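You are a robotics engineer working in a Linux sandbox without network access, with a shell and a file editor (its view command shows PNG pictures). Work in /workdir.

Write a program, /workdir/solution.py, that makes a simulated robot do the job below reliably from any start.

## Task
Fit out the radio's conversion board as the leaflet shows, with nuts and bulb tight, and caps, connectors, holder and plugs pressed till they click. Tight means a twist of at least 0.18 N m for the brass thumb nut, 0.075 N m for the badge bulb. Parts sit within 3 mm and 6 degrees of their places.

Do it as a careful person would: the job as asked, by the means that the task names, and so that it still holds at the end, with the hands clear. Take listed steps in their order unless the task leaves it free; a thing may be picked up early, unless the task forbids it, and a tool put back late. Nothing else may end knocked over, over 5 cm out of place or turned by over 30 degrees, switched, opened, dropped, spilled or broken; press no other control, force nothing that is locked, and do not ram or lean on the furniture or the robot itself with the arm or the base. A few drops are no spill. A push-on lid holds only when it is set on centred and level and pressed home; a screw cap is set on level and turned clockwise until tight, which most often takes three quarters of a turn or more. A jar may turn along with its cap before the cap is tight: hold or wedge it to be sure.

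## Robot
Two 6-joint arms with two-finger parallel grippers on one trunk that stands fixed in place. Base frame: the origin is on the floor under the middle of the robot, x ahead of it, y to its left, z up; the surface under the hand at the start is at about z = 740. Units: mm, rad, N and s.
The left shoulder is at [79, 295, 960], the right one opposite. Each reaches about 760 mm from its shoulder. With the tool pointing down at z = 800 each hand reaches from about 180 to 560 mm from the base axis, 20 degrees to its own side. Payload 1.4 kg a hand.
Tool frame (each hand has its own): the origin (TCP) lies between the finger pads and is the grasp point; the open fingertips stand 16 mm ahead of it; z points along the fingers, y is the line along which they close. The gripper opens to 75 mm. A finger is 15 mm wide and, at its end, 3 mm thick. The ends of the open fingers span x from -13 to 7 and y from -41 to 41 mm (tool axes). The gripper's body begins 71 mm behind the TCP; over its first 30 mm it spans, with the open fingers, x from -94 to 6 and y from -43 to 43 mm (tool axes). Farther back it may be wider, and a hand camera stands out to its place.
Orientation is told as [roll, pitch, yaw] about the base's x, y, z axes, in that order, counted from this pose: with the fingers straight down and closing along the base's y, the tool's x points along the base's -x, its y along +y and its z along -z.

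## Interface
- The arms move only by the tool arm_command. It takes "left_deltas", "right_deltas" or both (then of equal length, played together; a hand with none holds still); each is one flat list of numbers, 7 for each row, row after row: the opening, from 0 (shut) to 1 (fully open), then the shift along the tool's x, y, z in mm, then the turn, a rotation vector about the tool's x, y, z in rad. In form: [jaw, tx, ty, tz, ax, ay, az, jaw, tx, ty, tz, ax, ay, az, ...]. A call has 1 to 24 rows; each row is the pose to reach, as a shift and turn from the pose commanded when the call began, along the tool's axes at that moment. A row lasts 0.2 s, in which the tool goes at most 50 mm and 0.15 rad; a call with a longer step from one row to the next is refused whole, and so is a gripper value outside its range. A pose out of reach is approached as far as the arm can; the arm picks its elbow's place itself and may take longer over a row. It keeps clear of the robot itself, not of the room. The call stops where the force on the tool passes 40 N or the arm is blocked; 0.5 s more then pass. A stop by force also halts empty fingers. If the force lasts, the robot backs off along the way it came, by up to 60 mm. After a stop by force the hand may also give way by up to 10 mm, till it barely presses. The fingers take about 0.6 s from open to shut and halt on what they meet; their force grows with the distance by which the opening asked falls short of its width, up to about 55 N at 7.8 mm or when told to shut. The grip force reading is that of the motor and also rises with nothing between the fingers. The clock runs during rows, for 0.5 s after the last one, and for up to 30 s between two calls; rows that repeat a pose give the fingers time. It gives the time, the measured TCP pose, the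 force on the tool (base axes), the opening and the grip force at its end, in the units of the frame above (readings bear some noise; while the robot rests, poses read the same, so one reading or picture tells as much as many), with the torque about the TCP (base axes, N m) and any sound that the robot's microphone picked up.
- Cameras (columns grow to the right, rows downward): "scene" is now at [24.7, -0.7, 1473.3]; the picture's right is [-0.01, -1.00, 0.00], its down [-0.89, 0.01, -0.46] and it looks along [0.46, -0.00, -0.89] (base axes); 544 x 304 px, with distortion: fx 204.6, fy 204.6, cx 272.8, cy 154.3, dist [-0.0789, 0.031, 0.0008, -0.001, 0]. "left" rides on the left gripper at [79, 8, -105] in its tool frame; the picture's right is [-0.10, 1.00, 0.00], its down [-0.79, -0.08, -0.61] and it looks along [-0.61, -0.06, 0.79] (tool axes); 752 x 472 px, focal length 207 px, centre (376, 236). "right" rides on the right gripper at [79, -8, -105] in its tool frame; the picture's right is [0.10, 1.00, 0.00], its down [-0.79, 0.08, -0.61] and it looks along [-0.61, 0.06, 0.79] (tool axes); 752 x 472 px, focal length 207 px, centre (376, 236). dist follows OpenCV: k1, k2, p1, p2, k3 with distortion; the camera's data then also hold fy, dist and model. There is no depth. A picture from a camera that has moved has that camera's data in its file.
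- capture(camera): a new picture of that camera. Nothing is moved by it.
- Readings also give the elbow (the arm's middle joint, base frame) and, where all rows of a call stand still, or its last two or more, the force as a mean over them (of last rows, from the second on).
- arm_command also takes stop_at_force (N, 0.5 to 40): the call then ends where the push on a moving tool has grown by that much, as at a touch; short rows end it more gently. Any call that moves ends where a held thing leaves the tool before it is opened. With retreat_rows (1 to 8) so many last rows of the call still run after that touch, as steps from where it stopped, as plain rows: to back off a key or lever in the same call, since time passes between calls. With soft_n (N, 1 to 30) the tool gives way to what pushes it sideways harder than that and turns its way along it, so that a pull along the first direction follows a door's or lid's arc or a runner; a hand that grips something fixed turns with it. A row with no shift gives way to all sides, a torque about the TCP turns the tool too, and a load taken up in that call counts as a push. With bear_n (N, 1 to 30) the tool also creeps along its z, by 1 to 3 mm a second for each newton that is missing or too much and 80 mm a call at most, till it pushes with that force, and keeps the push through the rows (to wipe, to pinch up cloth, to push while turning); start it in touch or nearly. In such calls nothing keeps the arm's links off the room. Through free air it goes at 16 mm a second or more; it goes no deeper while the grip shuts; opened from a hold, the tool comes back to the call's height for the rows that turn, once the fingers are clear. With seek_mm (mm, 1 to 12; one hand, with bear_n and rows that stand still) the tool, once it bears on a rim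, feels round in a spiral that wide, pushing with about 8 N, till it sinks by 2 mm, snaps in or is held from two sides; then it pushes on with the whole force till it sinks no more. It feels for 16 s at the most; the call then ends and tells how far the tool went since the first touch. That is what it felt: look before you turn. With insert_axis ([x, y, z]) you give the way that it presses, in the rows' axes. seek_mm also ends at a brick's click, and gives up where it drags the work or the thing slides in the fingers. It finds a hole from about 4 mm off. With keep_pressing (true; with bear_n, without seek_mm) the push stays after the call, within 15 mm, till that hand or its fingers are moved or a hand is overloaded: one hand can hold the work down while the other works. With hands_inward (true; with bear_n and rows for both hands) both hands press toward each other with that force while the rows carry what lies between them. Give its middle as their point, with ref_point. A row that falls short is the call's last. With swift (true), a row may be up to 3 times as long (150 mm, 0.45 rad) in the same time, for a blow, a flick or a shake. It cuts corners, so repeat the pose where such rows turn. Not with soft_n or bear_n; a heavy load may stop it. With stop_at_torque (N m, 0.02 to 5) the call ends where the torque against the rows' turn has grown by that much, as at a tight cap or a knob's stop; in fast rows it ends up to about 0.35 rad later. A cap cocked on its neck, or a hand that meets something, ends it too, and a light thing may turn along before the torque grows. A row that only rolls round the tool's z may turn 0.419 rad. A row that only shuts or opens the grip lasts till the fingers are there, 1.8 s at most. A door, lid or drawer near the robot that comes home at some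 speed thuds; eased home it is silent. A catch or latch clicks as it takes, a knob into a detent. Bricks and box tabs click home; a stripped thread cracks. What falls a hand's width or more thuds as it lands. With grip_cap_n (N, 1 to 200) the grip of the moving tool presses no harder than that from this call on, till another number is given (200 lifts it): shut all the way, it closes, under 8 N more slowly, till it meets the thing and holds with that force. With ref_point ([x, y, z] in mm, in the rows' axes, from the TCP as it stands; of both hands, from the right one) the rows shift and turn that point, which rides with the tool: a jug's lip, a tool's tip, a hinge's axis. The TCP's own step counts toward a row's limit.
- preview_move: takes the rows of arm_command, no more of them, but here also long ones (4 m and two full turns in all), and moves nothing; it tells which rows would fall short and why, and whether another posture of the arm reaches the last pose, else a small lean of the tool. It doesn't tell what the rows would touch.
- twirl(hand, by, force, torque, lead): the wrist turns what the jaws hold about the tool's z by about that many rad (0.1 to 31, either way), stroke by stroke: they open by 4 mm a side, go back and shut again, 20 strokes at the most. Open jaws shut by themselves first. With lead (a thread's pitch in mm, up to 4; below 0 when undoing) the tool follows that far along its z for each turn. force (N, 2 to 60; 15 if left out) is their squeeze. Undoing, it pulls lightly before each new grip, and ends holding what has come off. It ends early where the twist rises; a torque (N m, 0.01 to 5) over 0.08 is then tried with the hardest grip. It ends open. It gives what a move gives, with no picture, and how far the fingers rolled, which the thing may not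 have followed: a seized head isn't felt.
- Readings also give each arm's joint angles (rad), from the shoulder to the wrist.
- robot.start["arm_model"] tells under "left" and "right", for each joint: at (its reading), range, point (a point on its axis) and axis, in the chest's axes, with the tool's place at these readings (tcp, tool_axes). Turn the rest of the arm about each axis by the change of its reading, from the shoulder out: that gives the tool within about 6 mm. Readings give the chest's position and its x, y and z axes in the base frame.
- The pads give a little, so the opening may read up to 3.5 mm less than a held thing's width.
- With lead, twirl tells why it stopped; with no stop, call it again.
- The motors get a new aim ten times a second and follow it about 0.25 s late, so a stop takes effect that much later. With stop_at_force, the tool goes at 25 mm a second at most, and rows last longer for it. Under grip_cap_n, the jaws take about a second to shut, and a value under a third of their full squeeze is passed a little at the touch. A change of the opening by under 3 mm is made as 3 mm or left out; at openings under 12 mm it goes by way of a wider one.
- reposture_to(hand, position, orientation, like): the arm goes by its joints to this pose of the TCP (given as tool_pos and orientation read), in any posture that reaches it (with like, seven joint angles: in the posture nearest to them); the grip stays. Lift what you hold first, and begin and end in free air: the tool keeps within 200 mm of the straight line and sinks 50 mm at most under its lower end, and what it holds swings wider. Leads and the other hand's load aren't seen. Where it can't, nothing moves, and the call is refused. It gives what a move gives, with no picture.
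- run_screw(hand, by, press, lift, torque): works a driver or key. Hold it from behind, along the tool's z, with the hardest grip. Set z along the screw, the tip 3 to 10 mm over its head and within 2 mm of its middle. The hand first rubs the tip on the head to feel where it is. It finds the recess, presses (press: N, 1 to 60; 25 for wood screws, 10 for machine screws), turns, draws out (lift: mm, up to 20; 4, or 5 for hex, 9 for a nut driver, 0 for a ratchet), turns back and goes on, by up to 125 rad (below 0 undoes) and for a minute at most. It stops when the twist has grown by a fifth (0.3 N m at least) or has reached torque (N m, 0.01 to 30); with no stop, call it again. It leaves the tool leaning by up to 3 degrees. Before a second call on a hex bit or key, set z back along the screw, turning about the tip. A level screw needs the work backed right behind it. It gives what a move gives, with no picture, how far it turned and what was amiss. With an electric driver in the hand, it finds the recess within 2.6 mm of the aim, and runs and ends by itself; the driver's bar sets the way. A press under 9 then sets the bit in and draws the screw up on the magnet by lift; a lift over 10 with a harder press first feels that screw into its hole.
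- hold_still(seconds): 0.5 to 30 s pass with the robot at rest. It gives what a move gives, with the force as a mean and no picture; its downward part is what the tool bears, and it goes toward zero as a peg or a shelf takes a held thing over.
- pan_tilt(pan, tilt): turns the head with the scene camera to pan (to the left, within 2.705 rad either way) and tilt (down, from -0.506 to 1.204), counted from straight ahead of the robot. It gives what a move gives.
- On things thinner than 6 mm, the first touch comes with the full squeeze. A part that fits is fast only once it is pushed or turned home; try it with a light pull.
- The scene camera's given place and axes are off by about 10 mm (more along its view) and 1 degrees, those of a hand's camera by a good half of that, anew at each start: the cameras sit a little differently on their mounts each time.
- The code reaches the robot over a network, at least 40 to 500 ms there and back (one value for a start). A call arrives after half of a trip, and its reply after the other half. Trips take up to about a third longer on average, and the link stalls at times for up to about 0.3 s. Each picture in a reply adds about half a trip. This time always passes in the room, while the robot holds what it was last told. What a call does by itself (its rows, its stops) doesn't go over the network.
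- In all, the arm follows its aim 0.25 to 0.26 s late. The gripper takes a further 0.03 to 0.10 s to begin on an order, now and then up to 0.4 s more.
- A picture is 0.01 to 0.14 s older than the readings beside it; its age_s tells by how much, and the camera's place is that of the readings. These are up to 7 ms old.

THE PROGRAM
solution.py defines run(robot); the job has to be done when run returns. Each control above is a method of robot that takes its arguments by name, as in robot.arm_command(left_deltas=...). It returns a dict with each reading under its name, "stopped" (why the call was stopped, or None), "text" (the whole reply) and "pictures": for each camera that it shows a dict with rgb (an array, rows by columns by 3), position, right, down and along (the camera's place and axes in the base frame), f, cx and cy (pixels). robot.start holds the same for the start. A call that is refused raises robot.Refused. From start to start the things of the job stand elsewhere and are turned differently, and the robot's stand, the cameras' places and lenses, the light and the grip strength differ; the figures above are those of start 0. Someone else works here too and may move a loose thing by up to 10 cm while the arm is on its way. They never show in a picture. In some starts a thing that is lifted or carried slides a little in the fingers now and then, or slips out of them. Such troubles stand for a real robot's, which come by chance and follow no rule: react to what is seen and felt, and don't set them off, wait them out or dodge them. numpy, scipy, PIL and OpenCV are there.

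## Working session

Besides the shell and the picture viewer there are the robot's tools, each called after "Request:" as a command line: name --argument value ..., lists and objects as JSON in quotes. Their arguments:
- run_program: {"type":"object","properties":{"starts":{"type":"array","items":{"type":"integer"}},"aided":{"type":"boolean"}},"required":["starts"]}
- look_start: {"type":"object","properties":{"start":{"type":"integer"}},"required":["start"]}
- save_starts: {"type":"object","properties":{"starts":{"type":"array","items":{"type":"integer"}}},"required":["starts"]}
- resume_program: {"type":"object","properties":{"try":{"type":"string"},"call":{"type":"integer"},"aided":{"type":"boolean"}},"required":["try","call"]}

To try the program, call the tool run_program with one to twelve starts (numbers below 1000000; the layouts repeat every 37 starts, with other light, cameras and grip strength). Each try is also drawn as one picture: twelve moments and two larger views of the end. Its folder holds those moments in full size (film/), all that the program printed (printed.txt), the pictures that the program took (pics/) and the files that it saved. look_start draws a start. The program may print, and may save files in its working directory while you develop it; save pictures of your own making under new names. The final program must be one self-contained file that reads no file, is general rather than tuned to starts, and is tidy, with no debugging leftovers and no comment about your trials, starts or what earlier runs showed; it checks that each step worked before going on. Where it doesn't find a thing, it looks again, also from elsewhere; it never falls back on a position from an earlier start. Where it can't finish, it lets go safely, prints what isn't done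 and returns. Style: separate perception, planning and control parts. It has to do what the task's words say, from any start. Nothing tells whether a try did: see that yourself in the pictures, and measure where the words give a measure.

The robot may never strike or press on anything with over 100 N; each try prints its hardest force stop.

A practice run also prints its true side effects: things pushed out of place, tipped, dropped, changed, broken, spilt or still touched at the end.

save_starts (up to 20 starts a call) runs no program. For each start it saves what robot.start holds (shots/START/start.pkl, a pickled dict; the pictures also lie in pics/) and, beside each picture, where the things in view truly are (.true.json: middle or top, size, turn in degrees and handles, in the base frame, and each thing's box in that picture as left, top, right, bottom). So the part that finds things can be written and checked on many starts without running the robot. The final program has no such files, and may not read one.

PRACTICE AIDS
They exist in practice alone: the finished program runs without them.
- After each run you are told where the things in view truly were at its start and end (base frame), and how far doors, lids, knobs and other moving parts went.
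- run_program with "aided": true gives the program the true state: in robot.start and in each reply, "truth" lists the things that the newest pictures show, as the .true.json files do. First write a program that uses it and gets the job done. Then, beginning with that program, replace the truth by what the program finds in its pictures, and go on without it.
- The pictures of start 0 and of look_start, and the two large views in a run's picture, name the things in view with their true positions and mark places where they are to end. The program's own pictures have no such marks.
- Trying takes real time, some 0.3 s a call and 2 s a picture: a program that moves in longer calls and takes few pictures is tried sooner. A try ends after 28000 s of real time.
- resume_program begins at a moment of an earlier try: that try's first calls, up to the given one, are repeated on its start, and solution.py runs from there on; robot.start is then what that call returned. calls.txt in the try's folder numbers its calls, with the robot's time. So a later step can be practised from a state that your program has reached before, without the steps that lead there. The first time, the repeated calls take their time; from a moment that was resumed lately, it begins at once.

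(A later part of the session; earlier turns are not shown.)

```bash
cd /workdir && cat src/c_belief.py src/f_planning.py
```

```text
# ======================================================================================
# Perception: what is believed
# ======================================================================================

class Belief:
    """The joint uncertainty of arms and things. Each member keeps its own best guess."""

    def __init__(self):
        self.cov, self.members = np.zeros((0, 0)), []

    def admit(self, member, spread):
        n = len(self.cov)
        self.cov = np.pad(self.cov, (0, len(spread)))
        self.cov[n:, n:] = np.diag(np.square(spread))
        self.members.append(member)
        return slice(n, len(self.cov))

    def spread(self, A):
        return A @ self.cov @ A.T

    def update(self, A, H, g, noise):
        """Takes in normal equations H z = g on z = A x + noise, x being the errors."""
        gain = self.cov @ A.T @ inv(np.eye(len(A)) + H @ (self.spread(A) + noise))
        correction = gain @ g
        self.cov = self.cov - gain @ H @ A @ self.cov
        self.cov = (self.cov + self.cov.T) / 2
        for member in self.members:
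            member.nudge(correction[member.slot])

    def replace(self, slot, A, noise):
        """The errors in a slot become A x + noise."""
        rows = A @ self.cov
        own = rows @ A.T + noise
        self.cov[slot], self.cov[:, slot] = rows, rows.T
        self.cov[slot, slot] = own

    def selector(self, slot):
        return np.eye(len(self.cov))[slot]


class Arm:
    """Where a tool and its camera truly are, given what the motors read."""
    OFFSET, BASE, MOUNT, PLAY, LOCAL = (slice(0, 6), slice(6, 12), slice(12, 18),
                                        slice(18, 20), slice(20, 26))
    LOCAL_SPREAD = np.array([0.035, 0.035, 0.045, 0.07, 0.07, 0.07]) * DEG
    SPREAD = np.r_[np.array([1.1, 0.8, 0.8, 2.5, 2.0, 3.0]) * DEG, 5, 5, 3, 0.3 * DEG, 0.4 * DEG,
                   0.3 * DEG, [4] * 3, [0.4 * DEG] * 3, [0.08 * DEG] * 2, LOCAL_SPREAD]

    def __init__(self, belief, name, start):
        self.belief, self.name, self.side = belief, name, 1 if name == "left" else -1
        self.slot = belief.admit(self, self.SPREAD)
        self.errors = np.zeros(len(self.SPREAD))
        self.errors[[1, 9, 10, 18, 19]] = np.array([0.7, 0.22 * self.side, -0.6, 0.06, 0.06]) * DEG  # sag
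        self.told_mount = inv(self.told_pose(start)) @ camera_pose(start["pictures"][name])
        self.q = solve_joints(self.side, self.told_pose(start))[0]
        self.gap = start[name + "_finger_gap"]

    def told_pose(self, reply):
        R = Rotation.from_euler("xyz", reply[self.name + "_orientation"]).as_matrix()
        return pose(R @ FINGERS_DOWN, reply[self.name + "_tool_pos"])

    def read(self, told):
        """Takes a new reading; the part of the error that is local to a posture fades."""
        q = solve_joints(self.side, told)[0]
        keep = np.exp(-norm((q - self.q) * (2, 2, 2, 1, 1, 1)) / 0.8)
        local = slice(self.slot.start + self.LOCAL.start, self.slot.stop)
        self.belief.replace(local, keep * self.belief.selector(local),
                            np.diag((1 - keep ** 2) * self.LOCAL_SPREAD ** 2))
        self.errors[self.LOCAL] *= keep
        self.q = q

    def nudge(self, by):
        self.errors += by

    @property
    def base(self):
        return twist(self.errors[self.BASE], shoulder(self.side))

    def _hang(self, q):
        """The side to which the gripper's weight takes up the play of the wrist's joints."""
        tool, points, axes = chain(self.side, q + self.errors[self.OFFSET])
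        return np.tanh((np.cross(apply(tool, (-39, 0, -96)) - points[3:5], -UP) * axes[3:5]).sum(1) / 6)

    def _true_joints(self, q):
        play = np.r_[0, 0, 0, self._hang(q) * self.errors[self.PLAY], 0]
        return q + self.errors[self.OFFSET] + self.errors[self.LOCAL] + play

    def pose_at(self, q):
        return self.base @ chain(self.side, self._true_joints(q))[0]

    @property
    def pose(self):
        return self.pose_at(self.q)

    @property
    def mount(self):
        return self.told_mount @ twist(self.errors[self.MOUNT])

    def reach(self, M):
        """Readings that put the tool at the poses M, and the room left to the joints' ends."""
        q, bend = solve_joints(self.side, inv(self.base) @ M)
        q = q - self.errors[self.OFFSET]
        room = np.minimum(q - JOINT_LOW, JOINT_HIGH - q).min(-1)
        return q, np.minimum(room, (bend - self.errors[2] - 0.25) / 3)

    def joints_for(self, M):
        q = self.reach(M)[0]
        return q - (self._true_joints(q) - q - self.errors[self.OFFSET])

    def jacobian(self, camera=False):
        """The world twist of the tool, or of its camera, for each error of the belief."""
        _, points, axes = chain(self.side, self._true_joints(self.q))
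        joints = adjoint(self.base) @ np.c_[np.cross(points, axes), axes].T
        mount = adjoint(self.pose @ self.mount) * camera
        own = np.c_[joints, adjoint(pose(p=shoulder(self.side))), mount,
                    joints[:, 3:5] * self._hang(self.q), joints]
        return own @ self.belief.selector(self.slot)


class Thing:
    """A thing that lies in the room (no parent), rides on another thing or is held by an arm."""

    def __init__(self, belief, kind):
        self.belief, self.kind = belief, kind
        self.slot = belief.admit(self, np.ones(6))
        self.parent, self.local, self.known = None, np.eye(4), False
        self.grain = np.inf     # the size of a pixel in the picture in which it was recognised

    def nudge(self, by):
        self.local = self.local @ twist(by)

    @property
    def pose(self):
        return self.parent.pose @ self.local if self.parent else self.local

    @property
    def middle(self):
        return apply(self.pose, self.kind.middle)

    @property
    def body(self):
        return self.kind.solids, self.pose

    @property
    def loose(self):
        return self.known and self.parent is None and self.kind in LOOSE_KINDS

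    def rides_on(self, other):
        return self.parent is other or isinstance(self.parent, Thing) and self.parent.rides_on(other)

    def jacobian(self):
        own = adjoint(self.pose) @ self.belief.selector(self.slot)
        return own + self.parent.jacobian() if self.parent else own

    def _own_noise(self, spread, axes):
        A = adjoint(pose(self.pose[:3, :3].T @ axes, self.kind.middle))
        return A @ np.diag(np.square(spread)) @ A.T

    def put(self, M, spread, parent=None):
        """Starts afresh at M; spread is about the middle, in the room's axes."""
        self.parent, self.known = parent, True
        self.local = inv(parent.pose) @ M if parent else M
        self.belief.replace(self.slot, 0 * self.belief.selector(self.slot),
                            self._own_noise(spread, np.eye(3)))

    def loosen(self, spread, axes=np.eye(3)):
        self.belief.cov[self.slot, self.slot] += self._own_noise(spread, axes)

    def hand_to(self, parent):
        """Changes the parent and keeps all that is known about the pose."""
        M, A = self.pose, self.jacobian() - (parent.jacobian() if parent else 0)
        self.belief.replace(self.slot, adjoint(inv(M)) @ A, 0)
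        self.parent, self.local = parent, inv(parent.pose) @ M if parent else M

    def constrain(self, M, spread, axes=np.eye(3), against=None):
        """Takes it as measured that the thing is at M, which rides on `against`."""
        frame = pose(axes, self.middle)
        A = adjoint(inv(frame)) @ (self.jacobian() - (against.jacobian() if against else 0))
        H = np.diag(1 / np.square(spread))
        self.belief.update(A, H, H @ untwist(inv(frame) @ M @ inv(self.pose) @ frame), 0)


def camera_pose(picture):
    u, _, v = np.linalg.svd(np.array([picture["right"], picture["down"], picture["along"]]).T)
    return pose(u @ v, picture["position"])


# ======================================================================================
# Planning
# ======================================================================================

class Trouble(Exception):
    """A step did not go as planned; it may be tried again."""


YAWS, TILTS = np.arange(24) * 15 * DEG, np.arange(-60, 71, 5) * DEG
PICK_PLAY, RELEASE_PLAY = 14.0, 7.0     # by how much the fingers open wider than the part


@dataclass
class Grasps:
    """All ways to hold a kind: the tool's pose in the part's frame, width and cost."""
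    tool: np.ndarray
    width: np.ndarray
    cost: np.ndarray


@cache
def grasps_of(kind):
    found = []
    for grip in kind.grips:
        balls = gripper_balls(grip.width + RELEASE_PLAY)
        for depth in np.arange(grip.depth, 14.1, 2)[:3]:
            for yaw in (np.array([0, 180]) + 90 * (grip.axis == "x")) * DEG:
                R = tool_axes(yaw, np.arange(-180, 180, 5) * DEG)
                tools = pose(R, grip.point - depth * R[:, :, 2])
                room = np.min([s.distance(apply(tools, balls[:, :3])) - balls[:, 3]
                               for s in kind.solids if s.bulky], axis=(0, 2))
                cost = 0.04 * (depth - grip.depth) + 0.005 * abs(grip.point[0])
                found += [(tool, grip.width, cost) for tool in tools[room > 1]]
    return Grasps(*map(np.array, zip(*found)))


def spins(kind, M):
    """The poses in which a thing is the same as at M."""
    turns = kind.turns or (len(YAWS) if abs(M[2, 2]) > 0.7 else 1)
    return M @ pose(rot("z", np.arange(turns) * 2 * np.pi / turns))


def aligned(kind, M, like):
    """Of the poses in which a thing is the same as at M, the one next to `like`."""
    R = M[:3, :3].T @ like[:3, :3]
    spin = np.arctan2(R[1, 0] - R[0, 1], R[0, 0] + R[1, 1])
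    if kind.turns:
        spin = np.round(spin * kind.turns / (2 * np.pi)) * 2 * np.pi / kind.turns
    return M @ pose(rot("z", spin))


def tilt_of(R):
    return np.arctan2(-R[..., 2, 0], -R[..., 2, 2])


def lowest(tools, balls):
    return (tools[..., 2, :3] @ balls[:, :3].T - balls[:, 3]).min(-1) + tools[..., 2, 3]


def line(A, B, step=12.0):
    """Poses on the straight way from A to B, without A."""
    move = untwist(B @ inv(A), A[:3, 3])
    n = int(max(norm(move[:3]), 200 * norm(move[3:])) / step) + 1
    return np.array([twist(move * (i + 1) / n, A[:3, 3]) @ A for i in range(n)])


@dataclass
class Leg:
    """One pick and place; `start` and `end` are poses of the part, `grasp` the tool's in it."""
    arm: Arm
    grasp: np.ndarray
    width: float
    start: np.ndarray
    end: np.ndarray
    final: bool
    cost: float


class Planner:
    """Finds grasps, regrasps, viewpoints and paths in a scene."""
    FAR = 20.0      # clearances are not told apart beyond this

    def __init__(self, scene):
        self.scene = scene
        self.dice = np.random.default_rng(0)

    # ---- what the arms can do

    def clearance(self, tools, balls, but=()):
        """For each tool pose, how far the balls that it carries stay from all things."""
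        centres = apply(tools, balls[:, :3])
        room = np.minimum((TRUNK.distance(centres) - balls[:, 3]).min(1), self.FAR)
        near = np.nonzero(centres[..., 2] - balls[:, 3] < TABLE + 105 + self.FAR)
        tall = np.nonzero(centres[..., 0] > self.scene.leaflet.pose[0, 3] - 80)
        for thing in self.scene.things:
            if thing in but or isinstance(thing.parent, Arm):
                continue
            which, ball = tall if thing.kind is LEAFLET else near
            points, radii = centres[which, ball], balls[ball, 3]
            close = (abs(points - thing.middle).max(1) < thing.kind.radius + radii + self.FAR)
            points, radii, which = apply(inv(thing.pose), points[close]), radii[close], which[close]
            for solid in thing.kind.solids:
                close = np.maximum(solid.low - points, points - solid.high).max(1) < radii + self.FAR
                if solid.bulky and close.any():
                    np.minimum.at(room, which[close], solid.distance(points[close]) - radii[close])
        return room

    def costs(self, tools, gap, lift=0.0, but=(), margin=1.5, floor=TABLE + 1.0):
        """How awkward each tool pose is for either arm; infinite where it cannot be taken."""
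        balls = gripper_balls(gap)
        room = np.array([np.minimum(arm.reach(tools)[1], arm.reach(shifted(tools, lift * UP))[1])
                         for arm in self.scene.arms.values()])
        usable = (room.max(0) > 0.04) & (lowest(tools, balls) > floor)
        free = np.zeros(len(tools))
        free[usable] = self.clearance(tools[usable], balls, but)
        cost = 0.4 * np.exp(-np.maximum(room, 0) / 0.1) + 0.6 * np.exp(-np.maximum(free - margin, 0) / 2.5)
        return np.where((room > 0.04) & (free > margin), cost, np.inf)

    # ---- getting a part from where it lies to its place

    def _holds(self, thing, poses, play, lift, tilt_cost):
        """For each arm and grasp the least cost over some poses of the part, and which has it."""
        grasps = grasps_of(thing.kind)
        tools = poses[:, None] @ grasps.tool
        cost = np.full((2,) + tools.shape[:2], np.inf)
        level = (abs(tools[..., 2, 1]) < 0.2) & (abs(tilt_of(tools)) < TILTS[-1])
        for width in set(grasps.width):
            some = level & (grasps.width == width)
            cost[:, some] = self.costs(tools[some], width + play, lift, but=[thing])
        cost += tilt_cost * (tilt_of(tools) / (45 * DEG)) ** 2
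        return cost.min(1), cost.argmin(1)

    def free_spots(self, thing):
        """Places on the bare mat with room for the thing, spread over the bench."""
        scene = self.scene
        bare = scene.mat.copy()
        points = np.dstack([scene.CELLS, np.full(bare.shape, TABLE)])
        for other in scene.things:
            local = apply(inv(other.pose), points + (other.middle[2] - TABLE) * UP)
            bare &= np.maximum(other.kind.low - local, local - other.kind.high).max(-1) > 3
        bare &= abs(scene.CELLS[..., 1] - scene.board.pose[1, 3]) < 440
        room = ndimage.distance_transform_edt(np.pad(bare, 1))[1:-1, 1:-1] * scene.CELL
        spots = []
        while room.max() > thing.kind.radius + 14:
            spots.append(scene.CELLS[np.unravel_index(room.argmax(), room.shape)])
            room[norm(scene.CELLS - spots[-1], axis=-1) < 50] = 0
        return np.reshape(spots, (-1, 2))

    @staticmethod
    def _layings(kind):
        """Axes in which a part may be let go on the mat, with the rest that it then takes."""
        rests = [R for R in kind.rests if R is kind.rests[0] or R is UPRIGHT]
        layings = [(R, k, 0.0) for k, R in enumerate(rests)]
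        for lean in np.arange(5 * DEG, kind.self_righting + 0.01, 5 * DEG) * (len(rests) - 1):
            layings += [(rot(grip.axis, way * lean), 1, 0.5 * (lean / kind.self_righting) ** 2)
                        for grip in kind.grips for way in (1, -1) if lean]
        return len(rests), *map(np.array, zip(*layings))

    def _stopovers(self, thing, spots, axes):
        """The cost of holding the part on the mat, by arm, spot, laying, yaw and grasp."""
        kind, grasps = thing.kind, grasps_of(thing.kind)
        tools = kind.resting(axes, (0, 0))[:, None] @ grasps.tool
        gap = grasps.width.max() + PICK_PLAY
        usable = ((abs(tools[..., 2, 1]) < 0.01) & (abs(tilt_of(tools)) < 61 * DEG)
                  & (lowest(tools, gripper_balls(gap)) > TABLE + 1))
        height = np.median(tools[usable][:, 2, 3])
        grid = pose(tool_axes(YAWS[:, None], TILTS), np.c_[spots, np.full(len(spots), height)][:, None, None])
        table = self.costs(grid.reshape(-1, 4, 4), gap, 30, [thing], margin=3 + kind.radius / 4, floor=0)
        table = table.reshape((2,) + grid.shape[:3]).astype("f4") + 0.1 * TILTS.astype("f4") ** 2
        yaw = np.round(np.arctan2(-tools[..., 0, 1], tools[..., 1, 1]) / YAWS[1]).astype(int)
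        tilt = abs(tilt_of(tools)[..., None] - TILTS).argmin(-1)
        cost = table[:, :, (yaw[:, None] + np.arange(len(YAWS))[:, None]) % len(YAWS), tilt[:, None]]
        return cost + np.where(usable, 0, np.inf).astype("f4")[:, None]

    def next_leg(self, thing, goal, spots, doubt=0.0):
        """The first leg of the cheapest way to the goal, over regrasps at the spots if need be.
        `doubt` blurs the costs, so that a way which failed is not taken again and again."""
        kind, grasps = thing.kind, grasps_of(thing.kind)
        starts, goals = spins(kind, squared(thing)), spins(kind, goal)
        pick, start = self._holds(thing, starts, PICK_PLAY, 30, 0.1)
        put, end = self._holds(thing, goals, RELEASE_PLAY, kind.entry + 12, kind.tilt_cost)
        own = 1 + grasps.cost + doubt * self.dice.random(pick.shape)
        onward = put
        if (pick + own + put).min() > 2.3 and len(spots):
            rests, axes, settles, risk = self._layings(kind)
            stop = self._stopovers(thing, spots, axes)
            for _ in range(3):
                value = (stop[:, :, :rests] + (own + onward).astype("f4")[:, None, None, None]).min((0, 4))
                if not kind.turns:
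                    upright = axes[:rests, 2, 2] > 0.9
                    value[:, upright] = value[:, upright].min(-1, keepdims=True)
                via = stop + (value[:, settles] + risk[:, None]).astype("f4")[..., None]
                onward = np.minimum(put, via.min((1, 2, 3)))
        total = pick + own + onward
        a, g = np.unravel_index(total.argmin(), total.shape)
        if np.isinf(total[a, g]):
            raise Trouble(f"no way to take the {kind.name} to its place")
        final = put[a, g] <= onward[a, g]
        if final:
            there = goals[end[a, g]]
        else:
            spot, laying, yaw = np.unravel_index(via[a, ..., g].argmin(), via.shape[1:4])
            there = kind.resting(rot("z", YAWS[yaw]) @ axes[laying], spots[spot])
        return Leg(list(self.scene.arms.values())[a], grasps.tool[g], grasps.width[g],
                   starts[start[a, g]], there, final, total[a, g])

    # ---- looking and travelling

    def viewpoint(self, point, distance, arm=None, sight=-UP, doubt=0.0):
        """An arm and a tool pose from which its camera sees the point along about `sight`."""
        rays = unit(np.array([(x, 0, 1) for x in (-0.3, -0.1, 0.12)]))
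        R = tool_axes(YAWS[:, None], np.arange(-20, 51, 10) * DEG).reshape(-1, 1, 3, 3)
        reaches = np.array([1, 1.15, 1.35, 1.7, 2.2])[:, None, None]
        looks = (R @ rays[..., None])[..., 0] + 0 * reaches[..., None]
        tools = pose(R, point - looks * distance * reaches[..., None] - R @ CAMERA_AT).reshape(-1, 4, 4)
        cost = self.costs(tools, FULL_GAP, margin=12, floor=TABLE + 25)
        cost += (1.5 * np.log(reaches) + 1.5 * (1 - looks @ sight) + 0.15 * (rays[:, 0] + 0.3)).ravel()
        cost += doubt * self.dice.random(cost.shape)
        for row, other in zip(cost, self.scene.arms.values()):
            row += 0.06 * norm(other.reach(tools)[0] - other.q, axis=1) + (np.inf if arm not in (None, other) else 0)
        bodies = [t.body for t in self.scene.things if norm(t.middle - point) > 5]
        for index in np.argsort(cost, axis=None)[:200]:
            a, k = np.unravel_index(index, cost.shape)
            if np.isinf(cost[a, k]):
                break
            eye = apply(tools[k], CAMERA_AT)
            if cast(eye, unit(point - eye)[None], bodies)[0][0] > norm(point - eye) - 12:
                return list(self.scene.arms.values())[a], tools[k]
        raise Trouble("no viewpoint")

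    def _raised(self, arm, M, balls, level):
        """M lifted till all balls are over the level, and drawn into reach if need be."""
        top = shifted(M, max(level - lowest(M, balls), 0) * UP)
        inward = unit((shoulder(arm.side) - M[:3, 3]) * (1, 1, 0))
        for by in (0, 10, 20, 35, 50, 70, -15, -30, -60):
            if arm.reach(shifted(top, by * inward))[1] > 0.01:
                return shifted(top, by * inward)
        return None

    def path(self, arm, target, balls):
        """Readings that lead the tool up, across over everything, and down to the target."""
        here = arm.pose
        for level in TABLE + np.array([45, 75, 110, 150, 200, 260]):
            tops = [self._raised(arm, M, balls, level) for M in (here, target)]
            if any(top is None for top in tops):
                continue
            q0, q1 = (arm.joints_for(top) for top in tops)
            across = np.linspace(q0, q1, int(abs(q1 - q0).max() / 0.03) + 2)[1:]
            tools = np.array([arm.pose_at(q) for q in across])
            ends = self.clearance(np.array([here, target]), balls).min()
            if (lowest(tools, balls).min() > TABLE + 40
                    and self.clearance(tools, balls).min() > (14 if level < TABLE + 150 else min(ends, 8) - 1)):
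                up, down = line(here, tops[0]), line(tops[1], target)
                return [*map(arm.joints_for, up), *across, *map(arm.joints_for, down)]
        raise Trouble("no free path")


def squared(thing):
    """The pose of a thing with its small errors of lean taken out."""
    M = settled(thing.kind, thing.pose)
    return shifted(M, thing.middle - apply(M, thing.kind.middle))
```

```bash
cd /workdir && cat src/d_vision.py
```

```text
# ======================================================================================
# Perception: reading pictures
# ======================================================================================

def log_colour(rgb):
    return np.log(np.asarray(rgb, "f4") + 20)


class View:
    """A picture, white-balanced on the mat, and the pose of its camera."""

    def __init__(self, picture, camera):
        self.camera, self.dist = camera, picture.get("dist")
        self.f = np.array([picture["f"], picture.get("fy", picture["f"])])
        self.centre = np.array([picture["cx"], picture["cy"]])
        rgb = picture["rgb"].astype("f4")
        self.size = np.array(rgb.shape[1::-1])
        r, g, b = (coarse := rgb[::4, ::4].reshape(-1, 3)).T
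        teal = coarse[(g > 1.15 * r) & (b > 1.15 * r) & (abs(b - g) < 0.25 * g) & (g > 45)]
        if len(teal) > 200:
            rgb *= MAT / np.median(teal, axis=0)
        self.log = log_colour(rgb)

    @property
    def eye(self):
        return self.camera[:3, 3]

    def project(self, points):
        p = (points - self.eye) @ self.camera[:3, :3]
        xy = p[..., :2] / np.maximum(p[..., 2:], 1e-3)
        if self.dist is not None:
            r2 = np.minimum((xy ** 2).sum(-1, keepdims=True), 4)
            xy = xy * (1 + self.dist[0] * r2 + self.dist[1] * r2 ** 2)
        return self.centre + self.f * xy

    def rays(self, uv):
        xy = (uv - self.centre) / self.f
        return unit(np.concatenate([xy, np.ones_like(xy[..., :1])], -1) @ self.camera[:3, :3].T)

    def on_level(self, uv, z):
        rays = self.rays(uv)
        return self.eye + rays * (z - self.eye[2]) / np.minimum(rays[..., 2:], -1e-3)

    def shows(self, uv, margin=4):
        return ((uv > margin) & (uv < self.size - margin)).all(-1)

    def sample(self, uv):
        u, v = np.moveaxis(uv - 0.5, -1, 0).astype("f4")
        return cv2.remap(self.log, u, v, cv2.INTER_LINEAR, borderMode=cv2.BORDER_REPLICATE)

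    def pixel_size(self, point):
        return max((point - self.eye) @ self.camera[:3, 2], 20) / self.f[0]


def cast(eye, rays, bodies):
    """Range, colour and index of the body (-1 for the mat) that each ray meets first."""
    depth = np.full(len(rays), np.inf)
    colour, which = np.tile(np.array(MAT, float), (len(rays), 1)), np.full(len(rays), -1)
    for index, (solids, M) in enumerate(bodies):
        origin, local = (eye - M[:3, 3]) @ M[:3, :3], rays @ M[:3, :3]
        middles = np.array([s.middle for s in solids]) - origin
        outside = (middles ** 2).sum(1) - [s.radius ** 2 for s in solids]
        near = middles @ local.T > np.where(outside > 0, np.sqrt(abs(outside)), -np.inf)[:, None]
        for k in np.flatnonzero(near.any(1)):
            solid, i = solids[k], np.flatnonzero(near[k])
            t, normals = solid.hit(origin, local[i])
            first = t < depth[i]
            i = i[first]
            depth[i], which[i] = t[first], index
            colour[i] = solid.looks(rays[i], normals[first] @ M[:3, :3].T)
    return depth, colour, which


class Edges:
    """Points on the visible edges of bodies[0], and how well the picture matches the
    expected change of colour across each at shifts of up to `reach` pixels."""
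    HALF = 7
    TAPER = np.hanning(2 * HALF + 3)[2:-2] ** 0.5

    def __init__(self, view, bodies, reach):
        self.view, self.count = view, 0
        points, along = self._visible_points(bodies)
        if not len(points):
            return
        uv = view.project(points)
        tangent = unit(view.project(points + 0.1 * along) - uv)
        normal = tangent[:, ::-1] * (1, -1)
        rays = view.rays(self._across(uv, normal, self.HALF))
        colours = cast(view.eye, rays.reshape(-1, 3), bodies)[1].reshape(rays.shape)
        expected = np.diff(log_colour(ndimage.gaussian_filter1d(colours, 1.3, 1, mode="nearest")),
                           axis=1) * self.TAPER[:, None]
        plain = norm(expected[:, self.HALF - 2:self.HALF + 1], axis=(1, 2)) > 0.045
        self.points, self.uv, self.normal = points[plain], uv[plain], normal[plain]
        self.count, self.shifts = len(self.uv), np.arange(-int(2 * reach), int(2 * reach) + 1) / 2
        if self.count:
            self._match(expected[plain], tangent[plain])

    def _visible_points(self, bodies):
        view, (solids, M) = self.view, bodies[0]
        eye = apply(inv(M), view.eye)
        dots = [d for s in solids if s.sharp
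                for d in s.outline(eye, 2.8 * view.pixel_size(apply(M, s.middle)))]
        if not dots:
            return [], []
        points = apply(M, np.vstack([d[0] for d in dots]))
        along = np.vstack([d[1] for d in dots]) @ M[:3, :3].T
        sight = points - view.eye
        seen = view.shows(view.project(points))
        seen[seen] = cast(view.eye, unit(sight[seen]), bodies)[0] > norm(sight[seen], axis=1) - 0.7
        return points[seen], along[seen]

    @staticmethod
    def _across(uv, normal, half):
        return uv[:, None] + (np.arange(-half, half)[:, None] + 0.5) / 2 * normal[:, None]

    def _match(self, expected, tangent):
        line = self._across(self.uv, self.normal, self.HALF + len(self.shifts) // 2)
        seen = np.diff(sum(self.view.sample(line + a * tangent[:, None]) for a in (-1, 0, 1)) / 3, axis=1)
        windows = np.lib.stride_tricks.sliding_window_view(seen, 2 * self.HALF - 1, axis=1)
        size = norm(expected, axis=(1, 2))[:, None]
        self.response = np.einsum("nsck,nkc->ns", windows, expected * self.TAPER[:, None]) / size
        energy = np.einsum("nsck,nsck,k->ns", windows, windows, self.TAPER ** 2)
        self.likeness = np.maximum(self.response, 0) / np.sqrt(energy + (0.25 * size) ** 2 + 0.03 ** 2)

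    def peaks(self, near, width):
        """For each point the best match close to the shift `near`: its shift and quality."""
        r, rows = self.response, np.arange(self.count)
        quality = np.zeros_like(r)
        quality[:, 1:-1] = self.likeness[:, 1:-1] ** 2 * (r[:, 1:-1] >= np.maximum(r[:, :-2], r[:, 2:]))
        k = (quality * np.exp(-0.5 * ((self.shifts - near[:, None]) / width) ** 2)).argmax(1)
        k = k.clip(1, len(self.shifts) - 2)
        a, b, c = (r[rows, k + i] for i in (-1, 0, 1))
        return (self.shifts[k] + 0.25 * np.clip((a - c) / np.minimum(a - 2 * b + c, -1e-6), -1, 1),
                quality[rows, k])

    def best_shift(self):
        """The shifts of all points under the best slide and turn of the whole outline."""
        reach = self.shifts[-1]
        step = max(reach / 12, 0.75)
        votes = ndimage.gaussian_filter1d(self.likeness ** 3, 1.6 * step, axis=1)
        line = np.arange(-reach, reach + 0.1, step)
        slides = np.stack(np.meshgrid(line, line), -1).reshape(-1, 2) @ self.normal.T
        arm = self.uv - self.uv.mean(0)
        turn = arm[:, 0] * self.normal[:, 1] - arm[:, 1] * self.normal[:, 0]
        trials = np.vstack([slides + turn * a * min(2 * step / (abs(turn).max() + 1), 0.1)
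                            for a in (0, -1, 1, -2, 2, -3, 3)])
        k = np.clip(np.round(2 * (trials + reach)).astype(int), 0, len(self.shifts) - 1)
        return trials[votes[np.arange(self.count), k].sum(1).argmax()]

    def jacobian(self, centre):
        """Shift of each point in pixels for a twist of the body about `centre`."""
        R = self.view.camera[:3, :3]
        p = (self.points - self.view.eye) @ R
        pull = np.c_[self.normal, -(self.normal * p[:, :2]).sum(1) / p[:, 2]] * self.view.f[0] / p[:, 2:]
        return np.c_[pull @ R.T, np.cross(self.points - centre, pull @ R.T)]


@dataclass
class Fit:
    """The outcome of fitting a model to a picture, as a twist from where it was expected."""
    move: np.ndarray
    H: np.ndarray
    g: np.ndarray
    count: int
    share: float        # of the edge points that were found
    surprise: float     # the squared size of the move, in spreads


def search_reach(view, centre, size, spread):
    """How many pixels the edges of a body of that size may lie from where they are expected."""
    doubt = np.sqrt(np.trace(spread[:3, :3]) / 2 + np.trace(spread[3:, 3:]) * size ** 2 / 4)
    return max(2.5 * doubt / view.pixel_size(centre), 2.5)


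def fit_model(view, moving, fixed, centre, spread, reach, move=np.zeros(6)):
    """Fits moving[0] under the prior `spread` of its twist; the other bodies only hide it."""
    prior = inv(spread)
    for rounds_left in range(6, -1, -1):
        step = twist(move, centre)
        edges = Edges(view, [(s, step @ M) for s, M in moving] + fixed, reach)
        if edges.count < 8:
            return None
        J, before = edges.jacobian(apply(step, centre)), move
        shift = edges.best_shift() if reach > 4.5 else np.zeros(edges.count)
        for width in np.geomspace(reach / 2.2, max(reach / 12, 0.5), 8):
            found, quality = edges.peaks(shift, 1.5 * width)
            weight = quality / (1 + ((found - shift) / width) ** 2) ** 2 / 0.5 ** 2
            H, g = J.T @ (J * weight[:, None]), J.T @ (weight * (found + J @ before))
            move = np.linalg.solve(H + prior, g)
            shift = J @ (move - before)
        good = (quality > 0.35) & (abs(found - shift) < 0.9)
        if not rounds_left or reach <= 2.5 and (abs(shift).max() < 0.7 or good.mean() < 0.25):
            return Fit(move, H, g, edges.count, good.mean(), move @ prior @ move)
        reach = max(reach / 2.5, 2.5)


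def picture_noise(view, thing):
    """What a fit cannot tell for flaws of model and picture: a twist about the middle."""
    pixel, sight = view.pixel_size(thing.middle), thing.middle - view.eye
    angle = 0.3 * pixel / thing.kind.radius
    noise = np.diag([(0.15 * pixel) ** 2] * 3 + [angle ** 2] * 3)
    noise[:3, :3] += np.outer(sight, sight) * angle ** 2
    return noise


def plan_view(view, z, cell=4.0):
    """The picture laid out on the level z: log colours and the (x, y) of each cell."""
    xy = np.stack(np.meshgrid(np.arange(120, 900, cell), np.arange(-520, 560, cell), indexing="ij"), -1)
    uv = view.project(np.dstack([xy, np.full(xy.shape[:2], z)]))
    return view.sample(uv) * view.shows(uv, 0)[..., None], xy


def find_outline(view, z, evidence, template, yaws):
    """The level pose at which template(x, y) agrees best with evidence(red, green, blue)."""
    plan, xy = plan_view(view, z)
    field = np.pad(evidence(*np.moveaxis(plan, -1, 0)).astype("f4"), 60)
    cells = np.stack(np.meshgrid(*[np.arange(-60, 61) * 4.0] * 2, indexing="ij"), -1)
    best = -np.inf, None
    for R in rot("z", yaws):
        pattern = template(*np.moveaxis(cells @ R[:2, :2], -1, 0)).astype("f4")
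        score = cv2.matchTemplate(field, pattern / abs(pattern).sum(), cv2.TM_CCORR)
        at = np.unravel_index(score.argmax(), score.shape)
        if score[at] > best[0]:
            best = score[at], pose(R, (*xy[at], TABLE))
    return best


def find_board(view):
    """The board by its brown face on the mat, turned so that the white seat is in its place."""
    def brown(r, g, b):
        return 1.0 * ((r - g > 0.12) & (r - g < 0.5) & (g - b > 0.25)) - (g - r > 0.08)

    def face(x, y):
        beyond = np.maximum(abs(x) - 130, abs(y) - 95)
        return 1.0 * (beyond < 0) - 2.0 * ((beyond > 0) & (beyond < 20))

    score, M = find_outline(view, TABLE + BOARD_TOP, brown, face, np.arange(0, 180, 3) * DEG)
    around = np.mgrid[-20:21:4, -20:21:4, 27:28].reshape(3, -1).T + (*SEAT_AT, 0)
    ways = [M, M @ pose(rot("z", np.pi))]
    return score, max(ways, key=lambda W: view.sample(view.project(apply(W, around))[None])[..., 2].mean())


def find_leaflet(view):
    """The leaflet by the pale strip along its foot."""
    def pale(r, g, b):
        return 1.0 * ((r > g - 0.03) & (g - b < 0.25) & (b > log_colour(100))) - (g - r > 0.08)

    def foot(x, y):
        beyond = np.maximum(-x, abs(y) - 215)
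        return 1.0 * ((beyond < 0) & (x < 40)) - 1.5 * ((beyond > 0) & (beyond < 20) & (x < 30))

    return find_outline(view, TABLE, pale, foot, np.arange(-16, 17, 2) * DEG)


def mismatch(log, colour):
    """How unlike a colour each pixel is, from 0 to 1; shading counts for little."""
    expected = log_colour(colour)
    d = log - expected
    vivid = np.ptp(expected, axis=-1)
    hue = ((d[..., 0] - d[..., 1]) ** 2 + (d[..., 2] - d[..., 1]) ** 2) / (0.13 + 0.3 * vivid) ** 2
    light = np.maximum(abs(d.mean(-1) + 0.12) - 0.4, 0) ** 2 / 0.25 ** 2
    return np.minimum(hue + light, 1)


def unlike_mat(log):
    return np.minimum(mismatch(log, MAT), mismatch(log, SHADED_MAT))


def silhouette(view, bodies, grow):
    """The pixels that the bodies cover, and `grow` more all round."""
    mask = np.zeros(view.size[::-1], "u1")
    for solids, M in bodies:
        for solid in solids:
            corners = apply(M, solid.corners)
            ahead = (corners - view.eye) @ view.camera[:3, 2]
            corners += np.outer(np.maximum(8 - ahead, 0), view.camera[:3, 2])
            if solid.bulky and ahead.max() > 8:
                outline = cv2.convexHull((8 * view.project(corners) - 4).astype("i4"))
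                cv2.fillConvexPoly(mask, outline, 1, shift=3)
    return cv2.dilate(mask, np.ones((2 * grow + 1,) * 2, "u1")) > 0


def blobs(mask):
    """The pixel centres of each patch of a mask."""
    mask = cv2.morphologyEx(mask.astype("u1"), cv2.MORPH_CLOSE, np.ones((3, 3), "u1"))
    labels, _ = ndimage.label(ndimage.binary_opening(mask, np.ones((2, 2))), np.ones((3, 3)))
    for n, (rows, columns) in enumerate(ndimage.find_objects(labels), 1):
        v, u = np.nonzero(labels[rows, columns] == n)
        if len(u) >= 12:
            yield np.c_[u + columns.start, v + rows.start] + 0.5


def guess_poses(view, kind, blob, hidden, floor):
    """Resting poses whose silhouettes overlap the blob, as (overlap, pose), the best first."""
    centre = blob.mean(0)
    spot = view.on_level(centre, floor + min(kind.high - kind.low) / 2)
    spread = view.project(spot + kind.radius * np.vstack([np.eye(3), -np.eye(3)])) - centre
    half = 1.15 * norm(spread, axis=0) / np.sqrt(2) + 1
    cell = np.maximum(half / 15, 0.7)
    uv = centre + np.mgrid[-15:16, -15:16].reshape(2, -1).T * cell
    rays, area = view.rays(uv), len(blob) / cell.prod()
    field = np.zeros(hidden.shape, "f4")
    field[blob[:, 1].astype(int), blob[:, 0].astype(int)] = 1
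    shape = [s for s in kind.solids if s.bulky and s.sharp]
    guesses = []
    for rank, rest in enumerate(kind.rests):
        turns = kind.turns if abs(rest[2, 2]) > 0.5 else 1
        for n, yaw in enumerate(np.arange(0, 360 / turns, 15) if turns else [0]):
            R = rot("z", yaw * DEG) @ rest
            M = kind.resting(R, spot[:2], floor)
            covered = uv[cast(view.eye, rays, [(shape, M)])[2] == 0]
            if n == 0 and not 0.25 < area / (len(covered) + 1) < 3:
                break
            z = apply(M, kind.middle)[2]
            slide = view.on_level(centre, z) - view.on_level(covered.mean(0), z)
            u, v = np.clip(covered + centre - covered.mean(0), 0, view.size - 1).astype(int).T
            common = field[v, u].sum()
            overlap = common / (area + len(covered) - 0.7 * hidden[v, u].sum() - common)
            guesses.append((overlap - 0.06 * (rank > 0), shifted(M, slide)))
    return sorted(guesses, key=lambda guess: -guess[0])


def shading_error(view, thing_body, others, points):
    """What is left between picture and model around the points, once the brightness of the
    body and of its ground are matched."""
    uv = view.project(points)
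    low, high = uv.min(0) - 2, uv.max(0) + 2
    cell = max((high - low).max() / 70, 0.5)
    grid = np.dstack(np.meshgrid(*[np.arange(a, b, cell) for a, b in zip(low, high)]))
    _, colour, which = cast(view.eye, view.rays(grid).reshape(-1, 3), [thing_body] + others)
    blur = (0.7 / cell, 0.7 / cell, 0)
    inside = ndimage.gaussian_filter((which == 0).reshape(grid.shape[:2] + (1,)).astype("f4"), blur)
    left = view.sample(grid) - log_colour(ndimage.gaussian_filter(colour.reshape(grid.shape[:2] + (3,)), blur))
    ramp = (grid - grid.mean((0, 1))) / (high - low)
    terms = np.dstack([inside, 1 - inside, ramp * (1 - inside)]).reshape(-1, 4)
    left = left.reshape(-1, 3)
    left = left - terms @ np.linalg.lstsq(terms, left, rcond=None)[0]
    return np.minimum(((left - 0.6 * left.mean(1, keepdims=True)) ** 2).sum(1), 0.1).mean()
```

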